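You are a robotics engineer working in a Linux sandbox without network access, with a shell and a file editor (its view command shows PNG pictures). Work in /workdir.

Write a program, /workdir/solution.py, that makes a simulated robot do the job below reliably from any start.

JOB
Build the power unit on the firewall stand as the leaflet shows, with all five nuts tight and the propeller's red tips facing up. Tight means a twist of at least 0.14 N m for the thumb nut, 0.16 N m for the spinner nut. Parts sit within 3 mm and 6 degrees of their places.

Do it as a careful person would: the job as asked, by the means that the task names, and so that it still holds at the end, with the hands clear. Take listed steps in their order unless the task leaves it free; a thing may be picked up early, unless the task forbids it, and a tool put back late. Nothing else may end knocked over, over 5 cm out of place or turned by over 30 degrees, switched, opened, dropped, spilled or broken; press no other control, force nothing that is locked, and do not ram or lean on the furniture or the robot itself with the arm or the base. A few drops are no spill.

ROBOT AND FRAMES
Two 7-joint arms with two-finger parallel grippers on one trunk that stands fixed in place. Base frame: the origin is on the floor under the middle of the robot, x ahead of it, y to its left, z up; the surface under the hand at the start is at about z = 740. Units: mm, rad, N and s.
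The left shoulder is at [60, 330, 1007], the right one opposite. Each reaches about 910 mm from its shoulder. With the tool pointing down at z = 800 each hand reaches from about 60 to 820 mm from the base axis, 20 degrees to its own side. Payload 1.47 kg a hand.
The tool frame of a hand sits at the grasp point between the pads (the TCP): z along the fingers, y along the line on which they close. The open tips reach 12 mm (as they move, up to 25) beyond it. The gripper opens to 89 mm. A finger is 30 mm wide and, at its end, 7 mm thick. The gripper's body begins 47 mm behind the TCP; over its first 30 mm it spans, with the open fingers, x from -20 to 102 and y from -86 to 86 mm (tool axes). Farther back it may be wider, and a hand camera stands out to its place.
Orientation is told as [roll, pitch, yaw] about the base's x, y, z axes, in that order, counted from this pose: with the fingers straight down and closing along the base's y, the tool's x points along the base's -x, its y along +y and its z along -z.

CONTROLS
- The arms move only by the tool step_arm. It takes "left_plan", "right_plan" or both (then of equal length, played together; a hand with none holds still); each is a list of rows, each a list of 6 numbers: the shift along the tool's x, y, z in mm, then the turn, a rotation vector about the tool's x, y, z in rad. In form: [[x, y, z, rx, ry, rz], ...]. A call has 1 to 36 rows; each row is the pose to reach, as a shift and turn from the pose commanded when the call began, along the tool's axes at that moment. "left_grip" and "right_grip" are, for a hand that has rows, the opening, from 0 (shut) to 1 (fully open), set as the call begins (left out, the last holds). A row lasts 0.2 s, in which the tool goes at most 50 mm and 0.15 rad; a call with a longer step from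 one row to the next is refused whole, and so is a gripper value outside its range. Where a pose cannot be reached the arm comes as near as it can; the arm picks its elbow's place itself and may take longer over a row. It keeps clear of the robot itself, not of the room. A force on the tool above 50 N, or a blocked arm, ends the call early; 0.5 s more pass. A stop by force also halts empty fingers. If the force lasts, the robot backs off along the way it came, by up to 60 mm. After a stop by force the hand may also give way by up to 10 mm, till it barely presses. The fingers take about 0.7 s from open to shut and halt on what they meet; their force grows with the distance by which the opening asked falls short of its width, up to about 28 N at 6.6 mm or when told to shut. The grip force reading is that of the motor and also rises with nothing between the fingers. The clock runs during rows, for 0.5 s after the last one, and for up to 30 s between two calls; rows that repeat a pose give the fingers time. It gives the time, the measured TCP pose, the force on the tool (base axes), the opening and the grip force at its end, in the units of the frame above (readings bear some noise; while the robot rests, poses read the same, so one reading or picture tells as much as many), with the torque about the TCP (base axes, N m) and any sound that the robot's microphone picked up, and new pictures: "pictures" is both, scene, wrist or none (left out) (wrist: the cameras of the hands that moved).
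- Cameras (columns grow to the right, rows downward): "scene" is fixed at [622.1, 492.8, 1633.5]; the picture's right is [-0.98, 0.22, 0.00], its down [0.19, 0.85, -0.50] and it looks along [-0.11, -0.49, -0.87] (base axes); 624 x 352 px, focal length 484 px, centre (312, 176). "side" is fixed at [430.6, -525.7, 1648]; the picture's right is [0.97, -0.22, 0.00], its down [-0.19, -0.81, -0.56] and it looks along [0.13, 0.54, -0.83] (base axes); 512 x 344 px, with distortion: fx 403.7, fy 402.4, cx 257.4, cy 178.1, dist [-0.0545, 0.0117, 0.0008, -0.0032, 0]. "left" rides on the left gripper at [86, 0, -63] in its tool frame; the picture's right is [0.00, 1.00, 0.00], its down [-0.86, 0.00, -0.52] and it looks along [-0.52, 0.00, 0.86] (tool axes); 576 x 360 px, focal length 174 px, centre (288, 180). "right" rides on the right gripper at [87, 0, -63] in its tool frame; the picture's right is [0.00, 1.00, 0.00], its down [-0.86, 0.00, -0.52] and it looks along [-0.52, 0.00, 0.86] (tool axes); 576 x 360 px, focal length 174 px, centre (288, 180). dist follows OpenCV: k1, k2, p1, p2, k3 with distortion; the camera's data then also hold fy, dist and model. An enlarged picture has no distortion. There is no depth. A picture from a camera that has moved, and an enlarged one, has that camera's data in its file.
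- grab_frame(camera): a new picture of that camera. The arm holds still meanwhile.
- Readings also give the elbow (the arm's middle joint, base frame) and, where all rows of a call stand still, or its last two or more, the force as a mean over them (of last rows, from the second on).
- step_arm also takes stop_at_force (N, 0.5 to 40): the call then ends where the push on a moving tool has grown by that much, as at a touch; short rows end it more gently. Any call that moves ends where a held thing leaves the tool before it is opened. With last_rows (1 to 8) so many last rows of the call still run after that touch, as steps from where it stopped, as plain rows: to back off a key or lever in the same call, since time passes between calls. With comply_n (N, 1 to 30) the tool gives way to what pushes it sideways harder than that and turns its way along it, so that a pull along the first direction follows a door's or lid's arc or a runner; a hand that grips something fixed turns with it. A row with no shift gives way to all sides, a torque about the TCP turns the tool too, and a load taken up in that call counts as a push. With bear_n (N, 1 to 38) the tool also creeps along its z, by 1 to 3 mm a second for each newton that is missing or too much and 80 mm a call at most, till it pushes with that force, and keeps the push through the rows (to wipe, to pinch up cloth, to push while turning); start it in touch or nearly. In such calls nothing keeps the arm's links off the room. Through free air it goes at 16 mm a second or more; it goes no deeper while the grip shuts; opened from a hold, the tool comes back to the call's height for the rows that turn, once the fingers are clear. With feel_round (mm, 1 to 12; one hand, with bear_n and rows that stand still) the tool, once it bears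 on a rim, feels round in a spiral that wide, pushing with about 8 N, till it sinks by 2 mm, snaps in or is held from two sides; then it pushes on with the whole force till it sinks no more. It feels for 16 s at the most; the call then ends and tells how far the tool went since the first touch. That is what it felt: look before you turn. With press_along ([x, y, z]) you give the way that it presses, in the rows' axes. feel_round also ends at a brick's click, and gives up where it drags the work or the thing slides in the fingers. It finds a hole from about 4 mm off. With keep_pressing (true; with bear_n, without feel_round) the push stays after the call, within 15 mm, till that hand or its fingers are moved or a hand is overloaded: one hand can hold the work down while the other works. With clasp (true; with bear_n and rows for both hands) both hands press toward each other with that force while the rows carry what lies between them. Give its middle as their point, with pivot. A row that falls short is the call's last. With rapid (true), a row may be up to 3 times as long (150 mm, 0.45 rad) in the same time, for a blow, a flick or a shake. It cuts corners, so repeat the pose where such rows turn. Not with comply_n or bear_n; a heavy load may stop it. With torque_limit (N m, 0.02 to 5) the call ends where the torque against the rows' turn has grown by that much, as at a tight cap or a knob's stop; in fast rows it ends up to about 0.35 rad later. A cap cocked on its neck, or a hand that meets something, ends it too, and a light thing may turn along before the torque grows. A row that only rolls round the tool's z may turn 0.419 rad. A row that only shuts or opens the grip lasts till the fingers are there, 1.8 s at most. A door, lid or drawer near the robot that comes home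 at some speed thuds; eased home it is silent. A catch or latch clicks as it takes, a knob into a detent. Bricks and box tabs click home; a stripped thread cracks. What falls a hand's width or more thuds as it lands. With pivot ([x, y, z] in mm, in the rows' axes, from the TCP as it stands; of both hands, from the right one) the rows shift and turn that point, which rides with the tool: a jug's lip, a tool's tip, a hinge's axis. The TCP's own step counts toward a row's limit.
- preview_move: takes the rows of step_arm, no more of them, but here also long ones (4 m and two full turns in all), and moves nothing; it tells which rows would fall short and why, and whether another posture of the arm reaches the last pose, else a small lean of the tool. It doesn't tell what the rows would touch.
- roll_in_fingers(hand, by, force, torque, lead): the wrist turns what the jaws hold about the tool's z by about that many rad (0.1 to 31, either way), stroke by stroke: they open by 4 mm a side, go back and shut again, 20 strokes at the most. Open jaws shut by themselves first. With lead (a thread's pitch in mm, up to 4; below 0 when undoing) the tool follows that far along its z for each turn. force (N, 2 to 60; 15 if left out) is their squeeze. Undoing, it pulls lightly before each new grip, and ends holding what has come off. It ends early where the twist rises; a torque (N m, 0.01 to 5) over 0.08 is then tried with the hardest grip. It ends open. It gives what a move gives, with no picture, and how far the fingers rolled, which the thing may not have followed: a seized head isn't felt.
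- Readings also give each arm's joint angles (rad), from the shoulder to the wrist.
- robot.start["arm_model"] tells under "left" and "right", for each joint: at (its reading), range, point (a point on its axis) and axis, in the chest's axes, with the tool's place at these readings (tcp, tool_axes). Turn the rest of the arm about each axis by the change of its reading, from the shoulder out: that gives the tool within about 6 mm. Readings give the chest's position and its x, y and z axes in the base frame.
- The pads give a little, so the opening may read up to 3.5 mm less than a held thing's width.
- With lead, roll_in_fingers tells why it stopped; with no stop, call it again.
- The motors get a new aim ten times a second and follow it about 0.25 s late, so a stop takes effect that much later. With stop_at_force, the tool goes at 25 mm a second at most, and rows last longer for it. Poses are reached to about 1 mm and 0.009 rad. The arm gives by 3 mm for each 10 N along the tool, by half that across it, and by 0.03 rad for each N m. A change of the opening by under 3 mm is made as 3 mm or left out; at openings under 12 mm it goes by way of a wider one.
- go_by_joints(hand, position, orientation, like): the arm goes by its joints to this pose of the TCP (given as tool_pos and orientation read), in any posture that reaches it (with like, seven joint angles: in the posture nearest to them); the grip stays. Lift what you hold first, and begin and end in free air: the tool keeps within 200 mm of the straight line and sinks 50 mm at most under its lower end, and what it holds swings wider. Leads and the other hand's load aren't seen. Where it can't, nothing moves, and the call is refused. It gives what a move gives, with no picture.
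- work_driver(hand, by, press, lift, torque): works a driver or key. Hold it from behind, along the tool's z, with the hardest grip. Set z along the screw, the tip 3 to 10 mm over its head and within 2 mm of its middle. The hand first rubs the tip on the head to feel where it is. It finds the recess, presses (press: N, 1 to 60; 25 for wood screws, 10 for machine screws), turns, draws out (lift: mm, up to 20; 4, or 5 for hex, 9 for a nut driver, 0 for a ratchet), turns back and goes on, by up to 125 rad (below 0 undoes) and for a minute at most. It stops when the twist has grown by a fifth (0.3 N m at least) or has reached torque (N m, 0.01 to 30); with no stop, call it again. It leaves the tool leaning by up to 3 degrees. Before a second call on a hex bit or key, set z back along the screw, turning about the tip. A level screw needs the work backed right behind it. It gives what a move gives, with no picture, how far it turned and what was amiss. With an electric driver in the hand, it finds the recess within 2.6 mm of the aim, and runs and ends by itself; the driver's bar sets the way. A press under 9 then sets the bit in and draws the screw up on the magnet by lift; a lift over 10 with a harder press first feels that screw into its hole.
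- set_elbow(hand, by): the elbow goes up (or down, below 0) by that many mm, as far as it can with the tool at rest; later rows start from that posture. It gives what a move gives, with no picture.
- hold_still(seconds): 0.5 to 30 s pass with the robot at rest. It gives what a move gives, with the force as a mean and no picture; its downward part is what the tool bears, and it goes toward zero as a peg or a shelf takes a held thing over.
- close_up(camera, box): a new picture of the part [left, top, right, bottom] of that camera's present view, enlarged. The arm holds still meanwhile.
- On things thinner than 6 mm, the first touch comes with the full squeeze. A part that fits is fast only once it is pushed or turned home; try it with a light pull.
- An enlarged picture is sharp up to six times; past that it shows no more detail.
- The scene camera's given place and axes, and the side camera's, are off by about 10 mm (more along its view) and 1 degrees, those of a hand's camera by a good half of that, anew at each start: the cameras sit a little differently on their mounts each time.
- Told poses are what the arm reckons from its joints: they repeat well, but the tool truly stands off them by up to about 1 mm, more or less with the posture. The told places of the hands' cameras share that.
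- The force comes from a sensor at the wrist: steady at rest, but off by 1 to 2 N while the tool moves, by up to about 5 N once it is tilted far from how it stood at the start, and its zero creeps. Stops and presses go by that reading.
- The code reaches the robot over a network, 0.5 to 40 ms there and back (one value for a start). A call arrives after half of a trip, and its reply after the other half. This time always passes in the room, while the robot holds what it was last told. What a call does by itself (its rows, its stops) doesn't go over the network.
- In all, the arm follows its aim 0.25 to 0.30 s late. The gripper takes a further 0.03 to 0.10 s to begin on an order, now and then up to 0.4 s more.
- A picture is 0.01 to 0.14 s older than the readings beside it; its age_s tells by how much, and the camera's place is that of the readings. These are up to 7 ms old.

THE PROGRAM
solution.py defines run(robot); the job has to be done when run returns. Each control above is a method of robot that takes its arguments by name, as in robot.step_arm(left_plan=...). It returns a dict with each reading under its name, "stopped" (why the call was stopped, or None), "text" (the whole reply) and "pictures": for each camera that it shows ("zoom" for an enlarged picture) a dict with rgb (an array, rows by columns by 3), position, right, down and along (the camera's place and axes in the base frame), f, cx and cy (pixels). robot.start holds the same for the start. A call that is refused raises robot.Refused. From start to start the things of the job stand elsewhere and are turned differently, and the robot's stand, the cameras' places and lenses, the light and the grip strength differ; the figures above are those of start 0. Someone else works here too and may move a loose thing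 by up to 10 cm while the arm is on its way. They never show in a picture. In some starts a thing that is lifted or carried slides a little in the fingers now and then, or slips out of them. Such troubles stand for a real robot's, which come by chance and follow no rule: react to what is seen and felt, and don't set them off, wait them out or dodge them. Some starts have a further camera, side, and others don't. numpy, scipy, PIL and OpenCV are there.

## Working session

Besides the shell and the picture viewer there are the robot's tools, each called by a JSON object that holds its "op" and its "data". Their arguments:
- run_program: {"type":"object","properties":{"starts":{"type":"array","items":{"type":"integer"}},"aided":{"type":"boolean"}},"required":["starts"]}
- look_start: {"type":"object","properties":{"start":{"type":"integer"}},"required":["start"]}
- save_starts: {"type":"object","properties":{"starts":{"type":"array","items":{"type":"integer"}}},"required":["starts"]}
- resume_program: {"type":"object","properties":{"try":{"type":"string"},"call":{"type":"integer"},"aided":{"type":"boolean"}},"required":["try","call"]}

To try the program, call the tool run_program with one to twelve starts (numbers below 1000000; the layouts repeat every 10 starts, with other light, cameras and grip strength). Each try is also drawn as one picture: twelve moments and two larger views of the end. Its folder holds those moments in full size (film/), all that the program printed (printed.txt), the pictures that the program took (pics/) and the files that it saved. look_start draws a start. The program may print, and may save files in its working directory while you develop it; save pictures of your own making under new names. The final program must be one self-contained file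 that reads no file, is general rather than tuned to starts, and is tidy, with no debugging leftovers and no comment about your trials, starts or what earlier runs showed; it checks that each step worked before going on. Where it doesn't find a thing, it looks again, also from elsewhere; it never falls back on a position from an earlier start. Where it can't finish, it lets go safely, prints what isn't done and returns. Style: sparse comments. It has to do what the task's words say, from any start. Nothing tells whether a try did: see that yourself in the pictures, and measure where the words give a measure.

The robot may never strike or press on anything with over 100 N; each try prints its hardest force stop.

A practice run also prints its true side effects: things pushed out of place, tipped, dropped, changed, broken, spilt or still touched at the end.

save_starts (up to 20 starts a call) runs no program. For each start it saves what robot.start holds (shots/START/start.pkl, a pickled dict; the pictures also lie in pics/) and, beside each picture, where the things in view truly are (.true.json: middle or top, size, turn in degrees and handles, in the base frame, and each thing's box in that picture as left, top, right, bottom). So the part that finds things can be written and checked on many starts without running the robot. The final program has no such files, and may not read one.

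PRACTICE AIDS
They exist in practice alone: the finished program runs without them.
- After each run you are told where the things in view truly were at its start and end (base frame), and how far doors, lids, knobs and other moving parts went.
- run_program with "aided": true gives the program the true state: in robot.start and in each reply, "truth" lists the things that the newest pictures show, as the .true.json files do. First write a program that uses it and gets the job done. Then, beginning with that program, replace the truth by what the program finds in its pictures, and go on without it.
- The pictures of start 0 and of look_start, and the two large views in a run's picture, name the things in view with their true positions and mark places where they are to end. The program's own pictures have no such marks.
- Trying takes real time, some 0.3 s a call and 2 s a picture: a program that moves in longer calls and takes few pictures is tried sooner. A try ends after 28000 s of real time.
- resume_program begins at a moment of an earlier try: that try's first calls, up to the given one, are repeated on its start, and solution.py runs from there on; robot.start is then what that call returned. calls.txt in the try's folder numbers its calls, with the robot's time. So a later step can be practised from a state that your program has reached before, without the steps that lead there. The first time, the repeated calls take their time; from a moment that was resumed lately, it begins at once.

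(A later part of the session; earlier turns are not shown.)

```bash
cd /workdir/dev; cat p4_world.py p5_see.py
```

```text
# ---------------------------------------------------------------- keeping clear

class Solid:
    """An upright cylinder or tube (one size) or box (two half sizes) from z = low to high."""

    def __init__(self, centre, size, low, high, yaw=0.0, bore=-np.inf):
        self.centre, self.size, self.yaw = np.array(centre[:2], float), np.atleast_1d(size), yaw
        self.low, self.high, self.bore = low, high, bore
        self.radius = np.linalg.norm(self.size)

    def distance(self, points):
        flat = points[:, :2] - self.centre
        if len(self.size) == 1:
            out = np.hypot(flat[:, 0], flat[:, 1])
            side = np.maximum(out - self.radius, self.bore - out)
        else:
            over = np.abs(flat @ rot_z(self.yaw)[:2, :2]) - self.size
            side = np.hypot(*np.maximum(over, 0).T) + np.minimum(over.max(axis=1), 0)
        level = np.maximum(self.low - points[:, 2], points[:, 2] - self.high)
        return np.hypot(np.maximum(side, 0), np.maximum(level, 0)) + np.minimum(np.maximum(side, level), 0)

    def points(self):
        if len(self.size) == 1:
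            flat = arc(np.zeros(3), self.radius, int(self.radius / 2) + 6)[:, :3]
        else:
            flat = shell([0, 0, 0], [0, 0, 0.1], self.size, self.size, 12) @ rot_z(self.yaw).T
        return np.vstack([flat + [*self.centre, z] for z in (self.low, (self.low + self.high) / 2, self.high)])


def shell(start, end, near, far, step):
    """Points on a tapering bar from start to end; near and far are its half sizes at the two ends."""
    start, end = np.array(start, float), np.array(end, float)
    way = unit(end - start)
    first = unit(np.cross([0, 1, 0], way)) if abs(way[0]) > 0.1 else np.array([1.0, 0, 0])
    second = np.cross(way, first)
    count = int(np.linalg.norm(end - start) / step) + 2
    points = []
    for i, t in enumerate(np.linspace(0, 1, count)):
        a, b = (1 - t) * np.array(near) + t * np.array(far)
        u, v = np.meshgrid(np.linspace(-a, a, int(2 * a / step) + 2), np.linspace(-b, b, int(2 * b / step) + 2))
        keep = (np.abs(u) == a) | (np.abs(v) == b) | (i in (0, count - 1))
        points.append(start + t * (end - start) + u[keep, None] * first + v[keep, None] * second)
    return np.vstack(points)


HAND_BODY = np.vstack([
    shell([0, 0, -47], [0, 0, -85], (21, 50), (27, 50), 7),
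    shell([0, 0, -85], [0, 0, -115], (27, 50), (30, 48), 8),
    shell([0, 0, -115], [0, 0, -185], (30, 48), (37, 42), 16),
    shell([0, 0, -185], [0, 0, -290], (42, 42), (48, 48), 24),
    shell([-44, 0, -78], [-44, 0, -120], (12, 17), (12, 17), 8),
    shell([86, 0, -60], [99, 0, -86], (20, 20), (20, 20), 8),
    shell([86, 0, -84], [37, 0, -125], (7, 7), (7, 7), 14)])
FINGER_SHAPES = {}


def hand_shape(opening):
    """Points on the hand in its tool frame."""
    opening = 2 * int(round(opening / 2))
    if opening not in FINGER_SHAPES:
        y, tip = opening / 2, tip_depth(opening)
        elbow = [0, 44 + 0.38 * opening, -40 - 0.0033 * opening ** 2]
        finger = np.vstack([
            shell([0, y + 3.7, tip], [0, y + 3.7, tip - 40], (15.3, 3.7), (15.3, 3.7), 4),
            shell([0, y + 10.5, tip - 7], [0, y + 10.5, tip - 48], (12, 3.5), (14, 3.5), 5),
            shell([0, y + 7, tip - 48], [0, 20, -50], (14, 7), (14, 7), 7),
            shell([0, y + 9, tip - 46], elbow, (7, 7), (7, 8), 5),
            shell(elbow, [0, 40, -85], (7, 8), (7, 8), 6)])
        FINGER_SHAPES[opening] = np.vstack([finger, finger * [1, -1, 1], HAND_BODY])
    return FINGER_SHAPES[opening]


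def clearance(points, solids, easel):
    """The least distance of points from the solids and the easel, up to 30 mm."""
    local = (points - easel[:3]) @ rot_z(easel[3])
    ahead = 135 - local[:, 0] + np.maximum(local[:, 2] - 812, 0) * 0.43
    board = np.max([0.92 * ahead, np.abs(local[:, 1]) - 222, 798 - local[:, 2]], axis=0)
    least = min(30.0, board.min())
    low, high = points.min(axis=0), points.max(axis=0)
    for solid in solids:
        margin = solid.radius + least
        if solid.high + least > low[2] and np.all((solid.centre > low[:2] - margin) & (solid.centre < high[:2] + margin)):
            least = min(least, solid.distance(points[points[:, 2] < solid.high + least]).min())
    return least


# ---------------------------------------------------------------- the parts

SIZES = {  # radius, radius of the hole, height
    "controller": (13.5, 0.0, 15.0), "standoff": (7.0, 3.0, 25.0), "motor": (25.0, 0.0, 93.0),
    "nut": (9.8, 2.5, 12.0), "cowl": (77.0, 54.5, 88.0), "driver": (13.8, 4.25, 10.0),
    "propeller": (12.0, 4.25, 12.0), "washer": (13.0, 4.25, 4.0), "spinner": (13.3, 4.0, 37.0),
    "board": (45.0, 0.0, 8.0), "rest": (22.5, 0.0, 4.0)}
PROFILES = {
    "spinner": [(13.3, 0), (13.3, 13), (12.9, 18), (11.6, 24), (9.1, 30), (6.0, 34), (1.5, 37)],
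    "cowl": [(76.7, 0), (76.7, 52), (76.0, 62), (73.5, 72), (67.0, 81), (57.5, 88)],
    "motor": [(25.0, 11), (25.0, 41)]}
BOXES = {"controller": (13, 27, 5.9), "board": (45, 118, 4), "rest": (35, 22.5, 2)}
SYMMETRY = {"controller": 2 * np.pi, "motor": np.pi / 2, "propeller": np.pi, "board": np.pi, "rest": np.pi}
ON_REST = TABLE + 22
LYING_TILT = {"nut": np.pi / 2, "standoff": np.pi / 2, "driver": np.pi / 2, "spinner": 1.87}


def convex_body(kind):
    """Points whose hull is the part's main body."""
    if kind in BOXES:
        corners = np.array(list(itertools.product((1, -1), repeat=3)))
        return np.vstack([corners * (BOXES[kind] - bevel) for bevel in 1 - np.eye(3)]) + BOXES[kind][2] * UP
    radius, _, height = SIZES[kind]
    return np.vstack([ring(r, z, 48) for r, z in PROFILES.get(kind, [(radius, 0), (radius, height)])])


def ring(radius, z, count=16):
    return arc(z * UP, radius, count)[:, :3]


def patch(xs, ys, z):
    return np.array(list(itertools.product(xs, ys, [z])), float)


def rectangle(left, right, near, far, z, count):
    corners = np.array([[left, near, z], [right, near, z], [right, far, z], [left, far, z]], float)
    return np.vstack([line(a, b, count) for a, b in zip(corners, np.roll(corners, -1, axis=0))])


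def crosswise(outline):
    return np.vstack([placed(outline, 0, rot_z((k + 0.5) * np.pi / 2)) for k in range(4)])


BODIES = {kind: convex_body(kind) for kind in SIZES}
MOTOR_ARMS = crosswise(np.vstack([
    line([32, -9.3, 0], [60, -9.3, 0], 12), arc(np.array([60.0, 0, 0]), 9.3, 14, 0, np.pi / 2),
    line([60, 9.3, 0], [32, 9.3, 0], 12), flipped(arc(np.array([60.0, 0, 0]), 3.0, 14))]))
BLADES = np.array([-100, -85, -70, -55, 55, 70, 85, 100])
MARKS = {  # the paints that a part shows, and where
    "board": [("brown", patch((-38, 0, 38), np.arange(-110, 111, 20), 8))],
    "rest": [("slate", patch(np.arange(-30, 31, 10), (-19, 19), 4))],
    "cowl": [("yellow", ring(62, 85, 40))],
    "motor": [("grey", ring(20, 42)), ("grey", crosswise(rectangle(35, 64, -6, 6, 3, 4))[:, :3])],
    "controller": [("blue", rectangle(-12, 12, -26, 26, 11, 8)[:, :3]), ("steel", patch((-8, 0, 8), range(4, 24, 3), 12))],
    "propeller": [("red", patch((-132, -124, 124, 132), (-3, 0, 3), 6)), ("blade", patch(BLADES, (-8, 0, 8), 6))],
    "standoff": [("steel", ring(5, 25))],
    "washer": [("steel", np.vstack([ring(7, 4), ring(11, 4)]))],
    "driver": [("grey", np.vstack([ring(7, 10), ring(12, 9), ring(11, 3)]))],
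    "nut": [("brass", np.vstack([ring(5, 11), ring(8, 10), ring(8, 2)]))],
    "spinner": [("chrome", np.vstack([ring(r, z, 8) for r, z in ((9, 4), (9, 11), (8, 18), (6, 25), (3, 31))]))]}


class Part:
    """foot is the middle of its underside; the third of its axes points to its top."""

    def __init__(self, kind, foot, yaw=0.0, tilt=0.0):
        self.kind, self.foot, self.axes = kind, np.array(foot, float), rot_z(yaw) @ rot_y(tilt)
        self.radius, self.hole, self.height = SIZES[kind]

    @property
    def yaw(self):
        return bearing(self.axes[:, 1]) - np.pi / 2

    @property
    def tilt(self):
        return np.arccos(np.clip(self.axes[2, 2], -1, 1))

    @property
    def lying(self):
        return self.tilt > 0.8

    @property
    def unusual(self):
        """Whether it rests in a way that takes more to believe."""
        if self.kind == "propeller":
            return abs(self.foot[2] - ON_REST) > 10
        return self.kind != "nut" and self.lying != (self.kind == "spinner")

    @property
    def middle(self):
        return self.foot + self.axes[:, 2] * self.height / 2

    @property
    def top(self):
        return self.points()[:, 2].max() if self.lying else self.foot[2] + self.height

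    @property
    def frame(self):
        """How wide a picture of it has to be."""
        return {"controller": 85, "motor": 170, "cowl": 200, "propeller": 75, "spinner": 65}.get(self.kind, 55)

    def points(self):
        return BODIES[self.kind] @ self.axes.T + self.foot

    def solids(self):
        at, z, yaw = self.foot, self.foot[2], self.yaw
        if self.lying:
            heights = self.points()[:, 2]
            return [Solid(self.middle, (self.height / 2, self.radius), heights.min(), heights.max(), yaw)]
        if self.kind == "controller":
            return [Solid(at, (13.5, 27.5), z, z + 15, yaw)]
        if self.kind == "motor":
            return [Solid(at, r, z, z + h) for r, h in ((25, 43), (19, 48), (12.5, 53), (4, 93))] + [
                Solid(at, (69, 9), z, z + 3, yaw + a) for a in (np.pi / 4, -np.pi / 4)]
        if self.kind == "cowl":
            return [Solid(at, r, z, z + h, bore=b) for r, b, h in ((78, 68, 70), (72, 60, 80), (64, 54, 88))]
        if self.kind == "propeller":
            return [Solid(at, 12, z, z + 12), Solid(at, (25, 8.5), z, z + 12, yaw)] + [
                Solid(at + way * 82 * heading(yaw), (58, 13), z - 2, z + 14, yaw) for way in (1, -1)]
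        if self.kind == "board":
            return [Solid(at, (45, 118), z, z + 8, yaw), Solid(at + self.axes @ [-24, -96, 0], (17, 7), z, z + 16, yaw)
                    ] + [Solid(at + self.axes @ [24, y, 0], 3, z, z + 18) for y in (-46, 2, 50, 98)]
        if self.kind == "rest":
            return [Solid(at, (35, 22.5), z, z + 4, yaw), Solid(at, 10, z, z + 22), Solid(at, 4, z, z + 30)]
        return [Solid(at, self.radius, z, z + self.height)]

    # ------------------------------------------------------------ how it looks

    def silhouette(self, view, count):
        pixels = view.project(self.points())
        order = cv2.convexHull(pixels.astype(np.float32), returnPoints=False, clockwise=True)[:, 0]
        order = np.r_[order, order[0]]
        ends = np.r_[0, np.cumsum(np.linalg.norm(np.diff(pixels[order], axis=0), axis=1))]
        place = np.interp((np.arange(count) + 0.5) / count * ends[-1], ends, np.arange(len(ends)))
        first, second = (BODIES[self.kind][order[place.astype(int) + k]] for k in (0, 1))
        return np.hstack([first + (place % 1)[:, None] * (second - first), unit(second - first)])

    def outline(self, view):
        """The edges that show in a picture, in the part's own frame."""
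        eye = (view.eye - self.foot) @ self.axes
        if self.kind == "motor":
            arms = MOTOR_ARMS.copy()
            arms[:, 2] = 3.0 * (np.sum(np.cross(arms[:, 3:], UP) * (eye - arms[:, :3]), axis=1) < 0)
            return np.vstack([arms, self.silhouette(view, 50)])
        edges = [self.silhouette(view, 30 if self.kind in ("standoff", "propeller") else 70)]
        if self.kind == "controller":
            edges.append(rectangle(-10, 10, 1, 25, 11.8, 10))
        elif self.kind == "spinner" and self.lying:
            edges += [arc(z * UP, self.radius, 16, bearing(eye), 1.0) for z in (0, 13)]
        elif self.kind == "spinner":
            edges.append(arc(13 * UP, self.radius, 50, bearing(eye), 1.6))
        elif self.hole and not 0 < eye[2] < self.height:
            face = self.height * UP * (eye[2] > 0)
            rings = np.vstack([flipped(arc(face, self.hole, 80 if self.kind == "cowl" else 30))]
                              + [arc(face, self.radius, 50)] * (self.kind != "cowl"))
            edges.append(rings if eye[2] > 0 else flipped(rings))
        return np.vstack(edges)

    def likeness(self, view, shifts=np.zeros((1, 3))):
        """How much the picture looks like the part, from 0 to 1, at each of the shifts."""
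        def painted(paint, points):
            pixels = view.project(points @ self.axes.T + self.foot + shifts[:, None])
            seen = view.inside(pixels, 1)
            return np.sum(view.sample(pixels, paint) * seen, axis=1) / np.maximum(seen.sum(axis=1), len(points) / 2)

        marks, outline = MARKS[self.kind], self.outline(view)
        facing = unit(view.eye - self.middle) @ self.axes
        if self.kind == "standoff" and self.lying:
            marks = [("steel", np.vstack([ring(3, z, 6) for z in (3, 12, 22)]))]
        elif self.kind == "spinner" and self.lying:
            flutes = [self.radius * heading(bearing(facing) + a) for a in np.linspace(-0.8, 0.8, 12)]
            outline = np.vstack([outline] + [line(at + UP, at + 12 * UP, 4) for at in flutes])
        elif self.kind == "spinner":  # only the patch that mirrors the ceiling stands out
            marks = [("chrome", 23 * UP + 13 * unit(facing + UP) + np.vstack([ring(3, 0), ring(6, -1.5)]))]
        rim = self.silhouette(view, 24)[:, :3]
        halo = rim + 4 * unit(rim - BODIES[self.kind].mean(axis=0))
        paint = np.mean([painted(*mark) for mark in marks], axis=0) - 0.8 * painted(marks[0][0], halo)
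        gap = max(1.3, 0.7 * view.scale(self.middle))
        return (paint + edge_scores(view, placed(outline, self.foot, self.axes), shifts, gap)) / 2

    def seek(self, view, within, turns=(0.0,), pivot=None):
        """Moves the part to the shift, and the turn about pivot, at which it looks most like the picture."""
        shifts, foot, axes, best = level_grid(within, within / 4), self.foot, self.axes, (-1.0, None, None)
        pivot = self.middle if pivot is None else pivot
        for turn in turns:
            self.foot, self.axes = pivot + rot_z(turn) @ (foot - pivot), rot_z(turn) @ axes
            scores = self.likeness(view, shifts)
            if scores.max() > best[0]:
                best = scores.max(), self.foot + shifts[np.argmax(scores)], self.axes
        score, self.foot, self.axes = best
        return score

    def fit(self, view, spread, frame=np.eye(3)):
        """Fits the part to the picture's edges, and gives the share of its outline that was found.

        spread: how far it may be off along and about the axes of frame.
        """
        middle, axes, x = self.middle, self.axes, np.zeros(6)
        tolerance = max(0.9, 0.25 * view.scale(middle))

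        def pose(x):
            turned = rot(frame @ x[3:]) @ axes
            return middle + frame @ x[:3] - turned[:, 2] * self.height / 2, turned

        for reaches in ((3.5, 2.5), (2.5, 2, 2)):
            outline = self.outline(view)
            x, share = fit_outline([view], lambda x, _: placed(outline, *pose(x)), x, np.maximum(spread, 1e-4),
                                   tolerance * np.array(reaches), tolerance=tolerance)
            self.foot, self.axes = pose(x)
        return share

    def locate(self, view, within):
        """Finds a part that stands or lies within so many mm of where it is thought to be; gives its likeness."""
        turns = self.lying or self.kind in SYMMETRY and self.kind != "propeller"
        reach = 0.3 if self.lying or self.kind == "controller" else 0.08
        while within > 1.5:
            self.seek(view, within, np.linspace(-reach, reach, 7) if turns else [0.0])
            within, reach = within / 3.5, reach / 3
        share = self.fit(view, [1, 1, 0, 0, 0, 0.05 * turns])
        score = (2 * self.likeness(view)[0] + share) / 3
        if view.size[0] < 1000: note("locate", view, kind=self.kind, foot=self.foot, axes=self.axes, share=score, pts=placed(self.outline(view), self.foot, self.axes))  #DBG
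        return score

    def locate_held(self, view, yaw):
        """Finds the part between fingers that point along yaw; that it has slid or tilted has to show clearly."""
        foot, axes, turn = self.foot, self.axes, 0.03 * (self.kind in ("controller", "motor"))
        fits = [(0.33, foot, axes)]
        for shift in patch(range(-8, 9), (-1.5, 0, 1.5), 0) @ rot_z(yaw).T:
            for spread, doubt in (([1.5, 1.5, 0, 0, 0, turn], 0.0), ([1.5, 1.5, 2, 0.004, 0.05, turn], 0.08)):
                self.foot, self.axes = foot + shift, axes
                share = self.fit(view, spread, rot_z(yaw))
                fits.append((share - doubt - 0.02 * np.linalg.norm(self.foot - foot), self.foot, self.axes))
        share, self.foot, self.axes = max(fits, key=lambda fit: fit[0])
        note("held", view, kind=self.kind, foot=self.foot, axes=self.axes, share=share, pts=placed(self.outline(view), self.foot, self.axes))  #DBG
        self.share = share  #DBG

    def follow_blades(self, view):
        """Turns a propeller to where the ends of its blades show in a wide picture."""
        turns = np.linspace(-0.45, 0.45, 181)
        reaches = np.r_[np.arange(-134, -90, 3), np.arange(92, 135, 3)]
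        points = self.foot + 6 * UP + reaches[:, None] * np.array([heading(self.yaw + t) for t in turns])[:, None]
        pixels = view.project(points)
        paint = np.where(np.abs(reaches) > 120, view.sample(pixels, "red"), 0.3 * view.sample(pixels, "blade"))
        amount = np.sum(paint * view.inside(pixels, 1), axis=1)
        near = np.abs(turns - turns[np.argmax(np.convolve(amount, np.hanning(25), "same"))]) < 0.15
        if amount.max() > 1.5:
            self.axes = rot_z(np.average(turns, weights=near * np.maximum(amount - amount.max() / 3, 0))) @ self.axes
        if view.size[0] < 1000: note("blades", view, kind=self.kind, foot=self.foot, axes=self.axes, share=amount.max(), pts=self.foot + 6 * UP + np.outer(reaches, heading(self.yaw)))  #DBG
```

```bash
cd /workdir/dev; cat p6_cell.py
```

```text
# ---------------------------------------------------------------- the work place

DOME = np.array([np.cos(e) * heading(a) - np.sin(e) * UP for e in (0, 0.6, 1.2) for a in np.arange(10) * 0.628])
FITTINGS = [  # boxes in the stand's frame: x, y, half sizes and top
    (0, 0, 85, 85, PLATE_Z), (0, 21.75, 17.5, 9.75, WALL_Z + 5), (0, -21.75, 17.5, 9.75, WALL_Z + 5),
    (-175, -410, 18, 77, 802), (-80, -410, 22, 48, 788), (-180, -540, 60, 65, 790), (40, -413, 47, 23, 748),
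    (40, -420, 6, 52, 770), (40, -427, 6, 45, 800), (40, -434, 6, 38, 852),
    (165, 205, 15, 8, 800), (165, -205, 15, 8, 800)]


class Cell:
    """The hands, what stands around them and the ways between it."""

    def __init__(self, robot):
        self.robot = robot
        self.hands = [Hand(robot, "right"), Hand(robot, "left")]
        self.stand = None
        self.parts, self.holders, self.built = [], [], []

    def other(self, hand):
        return self.hands[hand is self.hands[0]]

    def on_stand(self, x, y, z):
        return at_height(self.stand[:3] + rot_z(self.stand[3]) @ [x, y, 0], z)

    def from_stand(self, points):
        return (points - self.stand[:3]) @ rot_z(self.stand[3])

    def stud(self, index, z):
        return self.on_stand(*STUD_CIRCLE * heading(np.pi / 4 + index * np.pi / 2)[:2], z)

    def solids(self, but=None):
        fixed = [Solid(self.stand, (3000, 3000), 0, TABLE), Solid(self.stand, 72, 0, WALL_Z),
                 Solid(self.stand, 81, LIP_Z - 6, LIP_Z)]
        fixed += [Solid(self.stud(i, 0), 4.5, 0, STUD_Z) for i in range(4)]
        fixed += [Solid(self.on_stand(x, y, 0), half, 0, top, self.stand[3]) for x, y, *half, top in FITTINGS]
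        things = self.parts + self.holders + self.built
        return fixed + [solid for thing in things if thing is not but for solid in thing.solids()]

    def room(self, hand, joints, shape, solids):
        """Slack and clearance of a posture; shape: points of the hand and its load in the tool frame."""
        tcp, axes, pivots, _ = hand.frames(joints)
        arm = np.vstack([pivots[4] + t * (pivots[3] - pivots[4]) + 65 * DOME for t in (0, 0.2, 0.4, 0.6)])
        solids = solids + [Solid(self.other(hand).parking, 110, 1000, 1400)]
        return hand.slack(joints, pivots[4]), min(
            clearance(shape @ axes.T + tcp, solids, self.stand), clearance(arm, solids, self.stand))

    def margin(self, hand, poses, shape, solids):
        """The least slack and clearance along poses."""
        least, joints = np.array([99.0, 99.0]), None
        for pose in poses:
            before, joints = joints, hand.solve(pose, joints)
            if joints is None or (before is not None and np.abs(joints - before).max() > 0.7):
                return -np.ones(2)
            least = np.minimum(least, self.room(hand, joints, shape, solids))
            if least.min() < 0:
                break
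        return least

    def exits(self, hand, pose, joints, shape, solids, gap):
        """Poses in free air that lie in a clear straight line from pose, each with its joints."""
        if joints is None:
            return []
        inward = heading(bearing(hand.shoulder - pose[:3]))
        least = min(self.room(hand, joints, shape, solids)[1], 0.6 * gap) - 2
        found = [(pose, joints)]
        for way in (UP, UP + 0.4 * inward, UP + 1.2 * inward, -tool_axes(*pose[3:])[:, 2]):
            last = joints
            for length in range(15, 250, 15):
                out = lifted(pose, length * way)
                last = hand.solve(out, last)
                if last is None or out[2] > 1080 or self.room(hand, last, shape, solids)[1] < least:
                    break
                if length % 45 == 0 or length == 15:
                    found.append((out, last))
        return [(out, last) for out, last in found if self.room(hand, last, shape, solids)[1] > gap]

    def route(self, hand, goal, shape):
        """The pose from which the arm can go by its joints to a place over goal, and the joints there."""
        solids = self.solids()

        def detour(pair):
            (first, _), (last, _) = pair
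            return first[2] + last[2] + apart(first, hand.pose) + apart(last, goal)

        for gap in (20, 9):
            pairs = itertools.product(self.exits(hand, hand.pose, hand.joints, shape, solids, gap),
                                      self.exits(hand, goal, hand.solve(goal), shape, solids, gap))
            for (first, begin), (_, end) in sorted(pairs, key=detour):
                count = int(np.abs(end - begin).max() * 400 / gap) + 2
                order = np.linspace(0, 1, count)[np.argsort(np.arange(count) % 5)]
                if all(self.room(hand, begin + t * (end - begin), shape, solids)[1] > gap for t in order):
                    return first, end
            say("travel: none", gap, hand.pose, goal)  #DBG
        raise Failed("there is no clear way for the arm")

    def travel(self, hand, goal, opening=None, load=None):
        """Takes the hand to a pose: straight up, over by its joints and straight down, as low as is clear."""
        shape = hand_shape(hand.opening if opening is None else max(opening, hand.opening))
        first, joints = self.route(hand, goal, shape if load is None else np.vstack([shape, load]))
        hand.stopped = None
        if first is not hand.pose:
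            hand.move(first)
        if not hand.stopped:
            hand.swing(joints)
        if not hand.stopped:
            hand.move(goal, opening)
        if hand.stopped or np.linalg.norm(hand.tcp - goal[:3]) > 5:
            say("travel: short", hand.stopped, hand.pose, goal)  #DBG
            raise Failed("the part slipped" if load is not None and hand.opening < 3 else "the arm was held up")

    def park(self, hand):
        if np.linalg.norm(hand.tcp - hand.parking) > 10:
            self.travel(hand, np.r_[hand.parking, hand.outward(hand.parking), 0])

    def use(self, hand):
        """Clears the other hand away, and shifts all places to where this one reckons the stand to be."""
        self.park(self.other(hand))
        if hand.stand is not None:
            for thing in self.parts + self.holders + self.built:
                thing.foot = thing.foot + hand.stand[:3] - self.stand[:3]
            self.stand = hand.stand

    def vantage(self, hand, point, height, turn=0.0, lean=0.3):
        """A pose whose camera looks down on point, or comes as near to that as the arm can."""
        solids = self.solids()
        inward = heading(bearing(hand.shoulder - point))
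        for back in range(0, 320, 15):
            eye = point + height * UP + back * inward
            yaw = hand.outward(eye) + turn
            for tilt in (lean, lean / 2, 0):
                pose = np.r_[eye - tool_axes(yaw, tilt) @ hand.lens_place, yaw, tilt]
                slack, clear = self.margin(hand, [pose], hand_shape(FULL_OPEN), solids)
                if slack > 10 and clear > 22:
                    return pose
        raise Failed("there is no place to look from")


# ---------------------------------------------------------------- looking round

BLOBS = {  # the radius of the blob that a part's first paint makes, and how far off its centre may be
    "board": (45, 80), "rest": (25, 24), "cowl": (70, 30), "motor": (28, 20), "propeller": (8, 4),
    "controller": (14, 20), "nut": (10, 5), "driver": (14, 7), "washer": (13, 5), "spinner": (10, 9),
    "standoff": (7, 4)}
LOOKOUTS = [[(20, 170), (-120, 275), (-250, 120)], [(50, 50), (-10, 290), (-140, 60), (-280, 250)]]


class Looker(Cell):
    def find_stand(self):
        for _ in range(3):
            for camera in ("right", "left", "scene"):
                view = View(self.robot.grab_frame(camera=camera)["pictures"][camera], np.zeros(6))
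                pose = spot_stand(view, [680, 0], 280)
                if pose is not None:
                    self.stand = pose * [1, 1, 0, 1]
                    return
            for hand in self.hands:
                hand.shift([30, 40 * hand.side, 0])
        raise Failed("the stand was not found")

    def learn_camera(self, hand):
        """Looks at the stand from several sides, to find both its place and how the camera sits."""
        self.use(hand)
        views, poses, centre = [], [], self.on_stand(0, 0, WALL_Z)
        for extra in (0, 30):
            for turn, lean, height in ((2.1, 0.0, 220), (1.1, 0.1, 200), (0.0, 0.1, 290), (0.0, 0.6, 190),
                                       (-1.1, 0.1, 200), (-2.1, 0.0, 220)):
                self.travel(hand, self.vantage(hand, centre, height + extra, -turn * hand.side, lean), FULL_OPEN)
                view = hand.look(centre, 200)
                pose = spot_stand(view, centre, 40)
                if pose is not None:
                    views.append(view)
                    poses.append(pose)
            if len(views) >= 5:
                hand.mount, hand.stand, share = calibrate(views, poses)
                say("calib", hand.name, len(views), hand.stand, share)  #DBG
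                if share > 0.6:
                    self.stand = hand.stand
                    return
        raise Failed("the stand could not be measured")

    def bears(self, kind, point, level):
        """Whether a part at point can rest at that level."""
        x, y, _ = self.from_stand(point)
        if x < -465 or not -358 < y < 318:
            return False
        if level == COWL_TOP_Z:
            return np.hypot(x, y) < 200 and any(part.kind == "cowl" for part in self.built)
        if kind == "propeller":
            return True
        if max(abs(x), abs(y)) < 85:
            return level == (WALL_Z if np.hypot(x, y) < 72 else PLATE_Z)
        boards = [holder.solids() for holder in self.holders if holder.kind == "board"]
        under = [solid for solids in boards for solid in solids[:2 if kind == "washer" else 1]]
        floor = max([TABLE] + [s.high for s in under if s.distance(at_height(point, TABLE + 4)[None])[0] < 0])
        return abs(floor - level) < 1

    def guesses(self, kind, view, blob, solids):
        """The ways in which a part may rest so that it shows at blob, each with its likeness."""
        levels = (WALL_Z, TABLE + 16, PLATE_Z, TABLE + 8, TABLE)
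        for tilt in sorted({0.0, LYING_TILT.get(kind, 0.0)}):
            model = Part(kind, np.zeros(3), 0.0, tilt)
            mark = model.middle if tilt else MARKS[kind][0][1][:, 2].mean() * UP + [128 * (kind == "propeller"), 0, 0]
            height = mark[2] - model.points()[:, 2].min() if tilt else mark[2]
            for level in (COWL_TOP_Z, ON_REST, TABLE) if kind == "propeller" else levels:
                pivot = view.on_level(view.project(blob), level + height)
                sight_line = pivot + np.outer(np.arange(3, 200, 3), unit(view.eye - pivot))
                if not self.bears(kind, pivot, level) or clearance(sight_line, solids, self.stand) < 0:
                    continue
                if kind in ("board", "rest"):
                    turns = self.stand[3] + np.linspace(-0.3, 0.3, 7)
                elif tilt:
                    turns = np.arange(0, 2 * np.pi if kind == "spinner" else np.pi, 0.26)
                else:
                    turns = np.arange(0, *{"propeller": (2 * np.pi, 0.06), "controller": (2 * np.pi, 0.17),
                                           "motor": (np.pi / 2, 0.13)}.get(kind, (1, 1)))
                part = Part(kind, pivot - mark, 0.0, tilt)
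                if part.seek(view, BLOBS[kind][1], turns, pivot) > 0.25:
                    yield part.locate(view, max(BLOBS[kind][1] / 3, 2)) - 0.1 * part.unusual, part

    def candidates(self, kind, views):
        (paint, marks), solids = MARKS[kind][0], self.solids()
        for view, level in itertools.product(views, (TABLE, COWL_TOP_Z) if kind == "propeller" else (TABLE,)):
            centre = self.on_stand(-150, 0, level + marks[:, 2].mean())
            for blob in view.blobs(paint, BLOBS[kind][0], centre, 400)[:40]:
                yield from self.guesses(kind, view, blob, solids)

    def interpret(self, views, wanted):
        """Finds the wanted parts in the views: the large ones first, as they hide and mimic the small ones."""
        self.parts, self.holders = [], []
        for kinds in (("board", "rest"), ("cowl", "motor", "propeller", "controller"),
                      ("nut", "driver", "washer", "spinner", "standoff")):
            known = self.holders if "board" in kinds else self.parts
            found = [guess for kind in kinds if kind in wanted or known is self.holders
                     for guess in self.candidates(kind, views)]
            for score, part in sorted(found, key=lambda guess: -guess[0]):
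                plain = part.kind in ("nut", "washer") or part.kind == "standoff" and not part.lying
                taken = [solid for thing in self.parts + self.built for solid in thing.solids()]
                core = part.foot + np.outer(np.linspace(0.4, 1, 5), part.height * part.axes[:, 2])
                if (score > (0.66 if plain else 0.48) and clearance(core, taken, self.stand) > 3
                        and sum(thing.kind == part.kind for thing in known) < max(wanted.count(part.kind), 1)):
                    known.append(part)
                    part.score = score  #DBG

    def survey(self, wanted, thorough=False):
        """Finds the loose parts; looks from further places if any is missing."""
        seen = []
        for lookouts in LOOKOUTS:
            for hand in sorted(self.hands, key=lambda h: np.linalg.norm(h.tcp - h.parking) < 10):
                self.use(hand)
                for x, y in lookouts:
                    point = self.on_stand(x, y * hand.side, TABLE)
                    turn = wrap(self.stand[3] + np.pi - hand.outward(point))
                    self.travel(hand, self.vantage(hand, point, 300, turn), FULL_OPEN)
                    view = hand.panorama()
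                    seen.append((view, view.eye - hand.stand[:3]))
                    note("pano", view, stand=hand.stand, hand=hand.name, wanted=wanted, built=[(p.kind, p.foot, p.yaw) for p in self.built])  #DBG
            for view, offset in seen:
                view.eye = self.stand[:3] + offset
            self.interpret([view for view, _ in seen], wanted)
            report_survey(self, wanted)  #DBG
            if len(self.parts) == len(wanted) and not thorough:
                return
```

```bash
cd /workdir/dev; cat p7_grip.py
```

```text
# ---------------------------------------------------------------- grips

LEANS = (0.0, 0.2, 0.35, 0.5, 0.7, 0.9)
ALL_YAWS = np.radians(np.arange(0, 360, 10))
RISES = {"controller": 6.5, "standoff": 10.0, "motor": 26.0, "nut": 2.0, "driver": 2.0, "propeller": 1.0,
         "washer": -2.0, "spinner": 2.5}
OVERLAPS = {"standoff": 5.5, "nut": 4.5, "driver": 4.0, "propeller": 6.0}
COWL_WIDTH = 86.0
RIGHTING_LEANS = {"nut": (0.0, -0.15), "driver": (0.0, -0.15), "standoff": (-0.2,), "spinner": (-0.45, -0.35)}
RIGHTED_LEAN = 1.1


class Grip:
    """A part between the fingers of a hand at pose: its foot and axes in the tool frame."""

    def __init__(self, hand, part, pose, width):
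        self.hand, self.part, self.start, self.width = hand, part, pose, width
        self.firm, self.loose = (FULL_OPEN, width - 22) if part.kind == "cowl" else (0.0, width + 12)
        self.way_in, self.way_out = UP, 0 * UP
        self.record(pose)

    def record(self, pose):
        axes = tool_axes(*pose[3:])
        self.foot, self.axes = axes.T @ (self.part.foot - pose[:3]), axes.T @ self.part.axes

    def follow(self, pose):
        """Puts the part where it is with the hand at pose."""
        axes = tool_axes(*pose[3:])
        self.part.foot, self.part.axes = pose[:3] + axes @ self.foot, axes @ self.axes

    def holds(self):
        return self.part.kind == "cowl" or -4.5 < self.hand.opening - self.width < 2.5

    def foot_height(self):
        return (self.hand.tcp + self.hand.axes @ self.foot)[2]

    def upright_lean(self):
        return np.arctan2(self.axes[0, 2], -self.axes[2, 2])

    def turn(self, lean):
        """The part's yaw less the hand's."""
        return bearing(tool_axes(0, lean) @ self.axes[:, 1]) - np.pi / 2

    def pose(self, foot, yaw, lean):
        return np.r_[foot - tool_axes(yaw, lean) @ self.foot, yaw, lean]

    def resting(self, spot, yaw, lean):
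        """The pose at which the part touches the table at spot, or else the fingers nearly do."""
        axes = tool_axes(yaw, lean)
        body = (BODIES[self.part.kind] @ self.axes.T + self.foot) @ axes.T
        fingers = np.vstack([hand_shape(self.width), hand_shape(self.loose)]) @ axes[2]
        lowest = min(body[:, 2].min(), (axes @ self.foot)[2], fingers.min() - 1)
        return np.r_[at_height(spot - body.mean(axis=0), TABLE - lowest), yaw, lean]

    def load(self):
        """Points on the held part, in the tool frame."""
        self.follow(self.hand.pose)
        points = np.vstack([solid.points() for solid in self.part.solids()])
        return ((self.part.points() if self.part.lying else points) - self.hand.tcp) @ self.hand.axes


def pinch(hand, part, yaw, lean, width, anchor, low, along, shallow=False):
    """The grip whose fingertips pass over anchor, along mm off their middle, and come down to z = low.

    A shallow grip only just overlaps the part, and the fingers open less for it.
    """
    z = low + 15 * abs(np.sin(lean)) + along * np.sin(lean)
    if shallow:
        z = max(z, part.top - OVERLAPS[part.kind])
    tcp = at_height(anchor, z) - tool_axes(yaw, lean) @ [along, 0, tip_depth(width)]
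    grip = Grip(hand, part, np.r_[tcp, yaw, lean], width)
    grip.loose -= 4 * shallow
    return [grip] if z < part.top - min(3.4, part.height / 2.1) else []


def carrying_grips(hand, part, lean, cramped=False):
    """The grips with one lean; the cramped ones are many more, and less sure."""
    alongs = [-np.clip(30 * lean, -9, 9) * (part.kind not in ("controller", "motor", "propeller"))]
    alongs = (-11, -5, 0, 5, 11) if cramped else [-12 * (lean > 0)] if part.kind == "washer" else alongs
    grips = []
    if part.kind == "cowl":
        for yaw in ALL_YAWS if lean > 0.3 else ():
            tcp = part.foot + 87 * UP - tool_axes(yaw, lean)[:, 2] * (tip_depth(COWL_WIDTH) - 12 - 20 * lean)
            grips.append(Grip(hand, part, np.r_[tcp, yaw, lean], COWL_WIDTH))
    elif part.lying:
        bottom, anchor = part.points()[:, 2].min(), part.foot + min(part.height / 2, 12) * part.axes[:, 2]
        for yaw, along in itertools.product(part.yaw + np.array([0, np.pi]), alongs):
            grips += pinch(hand, part, yaw, lean, 2 * part.radius, anchor, bottom + 1.5, along)
            if part.height < 2 * part.radius:
                grips += pinch(hand, part, yaw + np.pi / 2, lean, part.height, anchor, bottom + 10, along)
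    else:
        yaws = np.r_[ALL_YAWS, ALL_YAWS + 0.087] if cramped else ALL_YAWS
        yaws = part.yaw + np.array([0, np.pi]) if part.kind in ("controller", "propeller") else yaws
        width = 54.0 if part.kind == "controller" else 2 * part.radius
        low = max(part.foot[2] + RISES[part.kind], TABLE + 1)
        for yaw, along in itertools.product(yaws, alongs):
            grips += pinch(hand, part, yaw, lean, width, part.foot, low, along, cramped and part.kind in OVERLAPS)
    return grips


def righting_grips(hand, part):
    """Grips on a lying part from which raising the camera's side stands it up."""
    ends = [(part.foot, part.axes[:, 2])]
    if part.kind != "spinner":
        ends.append((part.foot + part.height * part.axes[:, 2], -part.axes[:, 2]))
    low = part.points()[:, 2].min() + 1.5
    return [grip for (end, way), lean in itertools.product(ends, RIGHTING_LEANS[part.kind])
            for grip in pinch(hand, part, bearing(way) + np.pi, lean, 2 * part.radius, end + 13 * way, low, 0.0)]


# ---------------------------------------------------------------- taking and setting down

class Handler(Looker):
    def __init__(self, robot):
        super().__init__(robot)
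        self.held, self.tried = None, {hand: np.zeros((0, 5)) for hand in self.hands}

    def remember(self, hand, pose):
        self.tried[hand] = np.vstack([self.tried[hand], pose])

    def repeats(self, hand, pose):
        """How often the hand has gripped in much the same way at the same place."""
        change = self.tried[hand] - pose
        change[:, 3] = wrap(change[:, 3])
        return np.all(np.abs(change) < [12, 12, 12, 0.5, 0.12], axis=1).sum()

    def ease(self, hand, pose, back, opening, solids):
        """How comfortably the hand gets from back mm away to a pose; None if it does not."""
        shape = hand_shape(opening)
        if clearance(shape @ tool_axes(*pose[3:]).T + pose[:3], solids, self.stand) < 0.5:
            return None
        count = int(np.linalg.norm(back) / 30) + 2
        slack, clear = self.margin(hand, [lifted(pose, t * back + 4 * UP) for t in np.linspace(1, 0, count)],
                                   shape, solids)
        if slack < 4 or clear < 1.5:
            return None
        return min(slack, 30) / 6 + min(clear, 9) - 1.5 * abs(wrap(pose[3] - hand.outward(pose[:3]))) - 3 * abs(pose[4])

    def way_out(self, part):
        """The shortest level shift after which nothing hangs over the part."""
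        overhead = [solid for solid in self.solids(part) if solid.low > part.top - 2]
        column = np.vstack([part.points()[::3] + z * UP for z in range(0, 70, 10)])
        shifts = sorted(level_grid(20, 4), key=np.linalg.norm)
        return next((s for s in shifts if clearance(column + s, overhead, self.stand) > 2), shifts[0])

    def ease_of_taking(self, grip, solids, way_out):
        """Also settles from where the hand comes: from above or, failing that, along its fingers."""
        hand, axes = grip.hand, tool_axes(*grip.start[3:])
        rise = grip.part.top + 20 - (hand_shape(grip.loose) @ axes[2]).min() - grip.start[2]
        for cost, way in enumerate((UP, -axes[:, 2])):
            grip.way_in, grip.way_out = way * rise / way[2], way_out
            score = self.ease(hand, grip.start, grip.way_in, grip.loose, solids)
            if score is not None and (not way_out.any() or self.ease(
                    hand, lifted(grip.start, way_out), grip.way_in, grip.width, solids) is not None):
                return score - cost - 4 * self.repeats(hand, grip.start)
        return None

    def feasible(self, part, grips):
        """Those of the grips that the hands can get to, the easiest first."""
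        solids, way_out = self.solids(part), self.way_out(part)
        rated = [(self.ease_of_taking(grip, solids, way_out), grip) for grip in grips]
        return [grip for _, grip in sorted((r for r in rated if r[0] is not None), key=lambda r: -r[0])]

    def ways_down(self, grip, lean):
        """Poses that set the gripped part on a free spot of the table, the easiest first."""
        hand, solids = grip.hand, self.solids(grip.part)
        span = grip.foot + np.outer(np.linspace(-140, 140, 29), grip.axes[:, 0]) * (grip.part.kind == "propeller")
        spots = level_grid(260, 15) + self.on_stand(-260, 0, TABLE + 3)
        spots = spots[(self.from_stand(spots)[:, 0] > -400) & (spots[:, 0] > 340)]
        space = np.min([solid.distance(spots) for solid in solids[1:]], axis=0) - grip.part.radius
        merit = np.minimum(space, 75) - 0.1 * np.linalg.norm(spots[:, :2] - [440, 40 * hand.side], axis=1)
        for _ in range(4):
            spot = spots[np.argmax(merit - 1000 * (space < 25))]
            merit[np.linalg.norm(spots - spot, axis=1) < 80] -= 500
            poses = [grip.resting(spot, yaw, lean) for yaw in ALL_YAWS[::2]]
            rated = [(self.ease(hand, pose, 40 * UP, grip.loose, solids), pose) for pose in poses
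                     if clearance(span @ tool_axes(*pose[3:]).T + pose[:3], solids[1:], self.stand) > 15]
            yield from (pose for _, pose in sorted((r for r in rated if r[0] is not None), key=lambda r: -r[0]))

    def plan_righting(self, part):
        for grip in self.feasible(part, [grip for hand in self.hands for grip in righting_grips(hand, part)]):
            for pose in self.ways_down(grip, RIGHTED_LEAN):
                return grip, pose
        return None

    def plan_relay(self, part, helps=lambda part: True):
        """A grip and a pose that put the part on a free spot, such that it helps."""
        for cramped, leans in ((False, LEANS), (True, np.arange(-0.55, 1.2, 0.1))):
            grips = [grip for hand in self.hands for lean in leans for grip in carrying_grips(hand, part, lean, cramped)]
            for grip in self.feasible(part, grips)[:6]:
                for pose in itertools.islice(self.ways_down(grip, grip.start[4]), 24):
                    grip.follow(pose)
                    helped = helps(part)
                    grip.follow(grip.start)
                    if helped:
                        return grip, pose
        return None

    def lookout(self, grip, pose):
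        """The lowest pose over the one given from which the camera has a clear view of the part."""
        hand, solids = grip.hand, self.solids(grip.part)[1:]
        for higher in (lifted(pose, rise * UP) for rise in range(0, 150, 20)):
            eye = higher[:3] + tool_axes(*pose[3:]) @ hand.lens_place
            if (clearance(np.linspace(grip.part.middle, eye, 40)[8:], solids, self.stand) > 4
                    and hand.solve(higher) is not None):
                return higher
        return pose

    def sight(self, hand, part, within):
        """Measures a part anew from where the hand is; gives its likeness."""
        score = part.locate(hand.look(part.middle, part.frame + within), within)
        if part.kind == "propeller":
            part.follow_blades(hand.look())
        return score

    def take(self, grip):
        hand, part, (yaw, lean) = grip.hand, grip.part, grip.start[3:]
        self.use(hand)
        self.remember(hand, grip.start)
        expected, expected_axes, expected_yaw = part.foot, part.axes, part.yaw
        for rise in (0, 50):
            over = lifted(grip.pose(expected, yaw, lean), grip.way_in + rise * UP)
            self.travel(hand, self.lookout(grip, over), grip.loose)
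            score = self.sight(hand, part, 10)
            say("seen", part.kind, hand.name, grip.start, part.foot - expected, score, true_error(part))  #DBG
            if score > 0.4:
                break
            part.foot, part.axes = expected, expected_axes
        else:
            raise Failed("it is no longer where it was seen")
        grip.start = grip.pose(part.foot, yaw + wrap(part.yaw - expected_yaw), lean)
        if apart(part.foot, expected) > 3.5 and self.ease(hand, grip.start, grip.way_in, grip.loose,
                                                          self.solids(part)) is None:
            raise Failed("it has been moved")
        hand.move(lifted(grip.start, grip.way_in))
        hand.move(grip.start, pace=4, stop_at_force=6)
        if hand.tcp[2] > grip.start[2] + 2:
            say("down", hand.tcp - grip.start[:3], hand.stopped, hand.force)  #DBG
            raise Failed("the fingers met something")
        hand.grip(grip.firm)
        say("shut", hand.opening, hand.reading("grip_force"), hand.force)  #DBG
        if not grip.holds():
            raise Failed("the fingers missed it")
        grip.record(hand.pose)
        grip.foot[1] -= (grip.foot + grip.axes[:, 2] * part.height / 2)[1]
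        self.parts.remove(part)
        self.held = grip
        if grip.way_out.any():
            hand.shift(grip.way_out + 3 * UP, pace=5)
        pegs = [solid.high - part.foot[2] for solid in self.solids() if solid.distance(part.middle[None])[0] < 0]
        hand.shift(grip.way_in + 2 * UP if grip.way_in[:2].any() and not pegs else (max(pegs + [16]) + 6) * UP, pace=11)
        self.check(grip)

    def check(self, grip):
        if not grip.holds() or "left the tool" in (grip.hand.stopped or ""):
            say("slip", grip.part.kind, grip.hand.pose, grip.hand.opening, grip.hand.stopped)  #DBG
            self.held = None
            raise Failed("it slipped out of the fingers")

    def release(self, grip):
        """Opens the fingers and lifts them just clear of the part."""
        hand = grip.hand
        grip.follow(hand.pose)
        hand.grip(grip.loose)
        self.held = None
        tips = (hand_shape(grip.loose) @ hand.axes[2]).min() + hand.tcp[2]
        hand.shift((min(grip.part.top - tips, 35) + 6) * UP, pace=15)

    def set_down(self, grip, pose):
        hand, part = grip.hand, grip.part
        self.travel(hand, lifted(pose, 25 * UP), load=grip.load())
        self.check(grip)
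        hand.move(lifted(pose, 6 * UP))
        hand.move(pose, pace=1, stop_at_force=3)
        self.release(grip)
        if abs(pose[4] - grip.start[4]) > 0.5:
            lower_end = part.foot + part.height * part.axes[:, 2] * (part.axes[2, 2] < 0)
            part = Part(part.kind, at_height(lower_end, TABLE))
        say("set down", part.kind, pose, hand.stopped)  #DBG
        self.parts.append(part)

    def carry(self, grip, pose):
        self.take(grip)
        self.set_down(grip, pose)

    def let_go(self):
        """Ends whatever was going on: sets a held part down, and opens the fingers."""
        grip = self.held
        if grip is not None and grip.holds():
            for pose in itertools.islice(self.ways_down(grip, grip.start[4]), 3):
                with contextlib.suppress(Failed, self.robot.Refused):
                    self.set_down(grip, pose)
                if self.held is None:
                    break
        if self.held is not None:
            if grip.holds():
                grip.hand.shift((TABLE - grip.foot_height()) * UP, pace=4, stop_at_force=4)
            self.release(grip)
```

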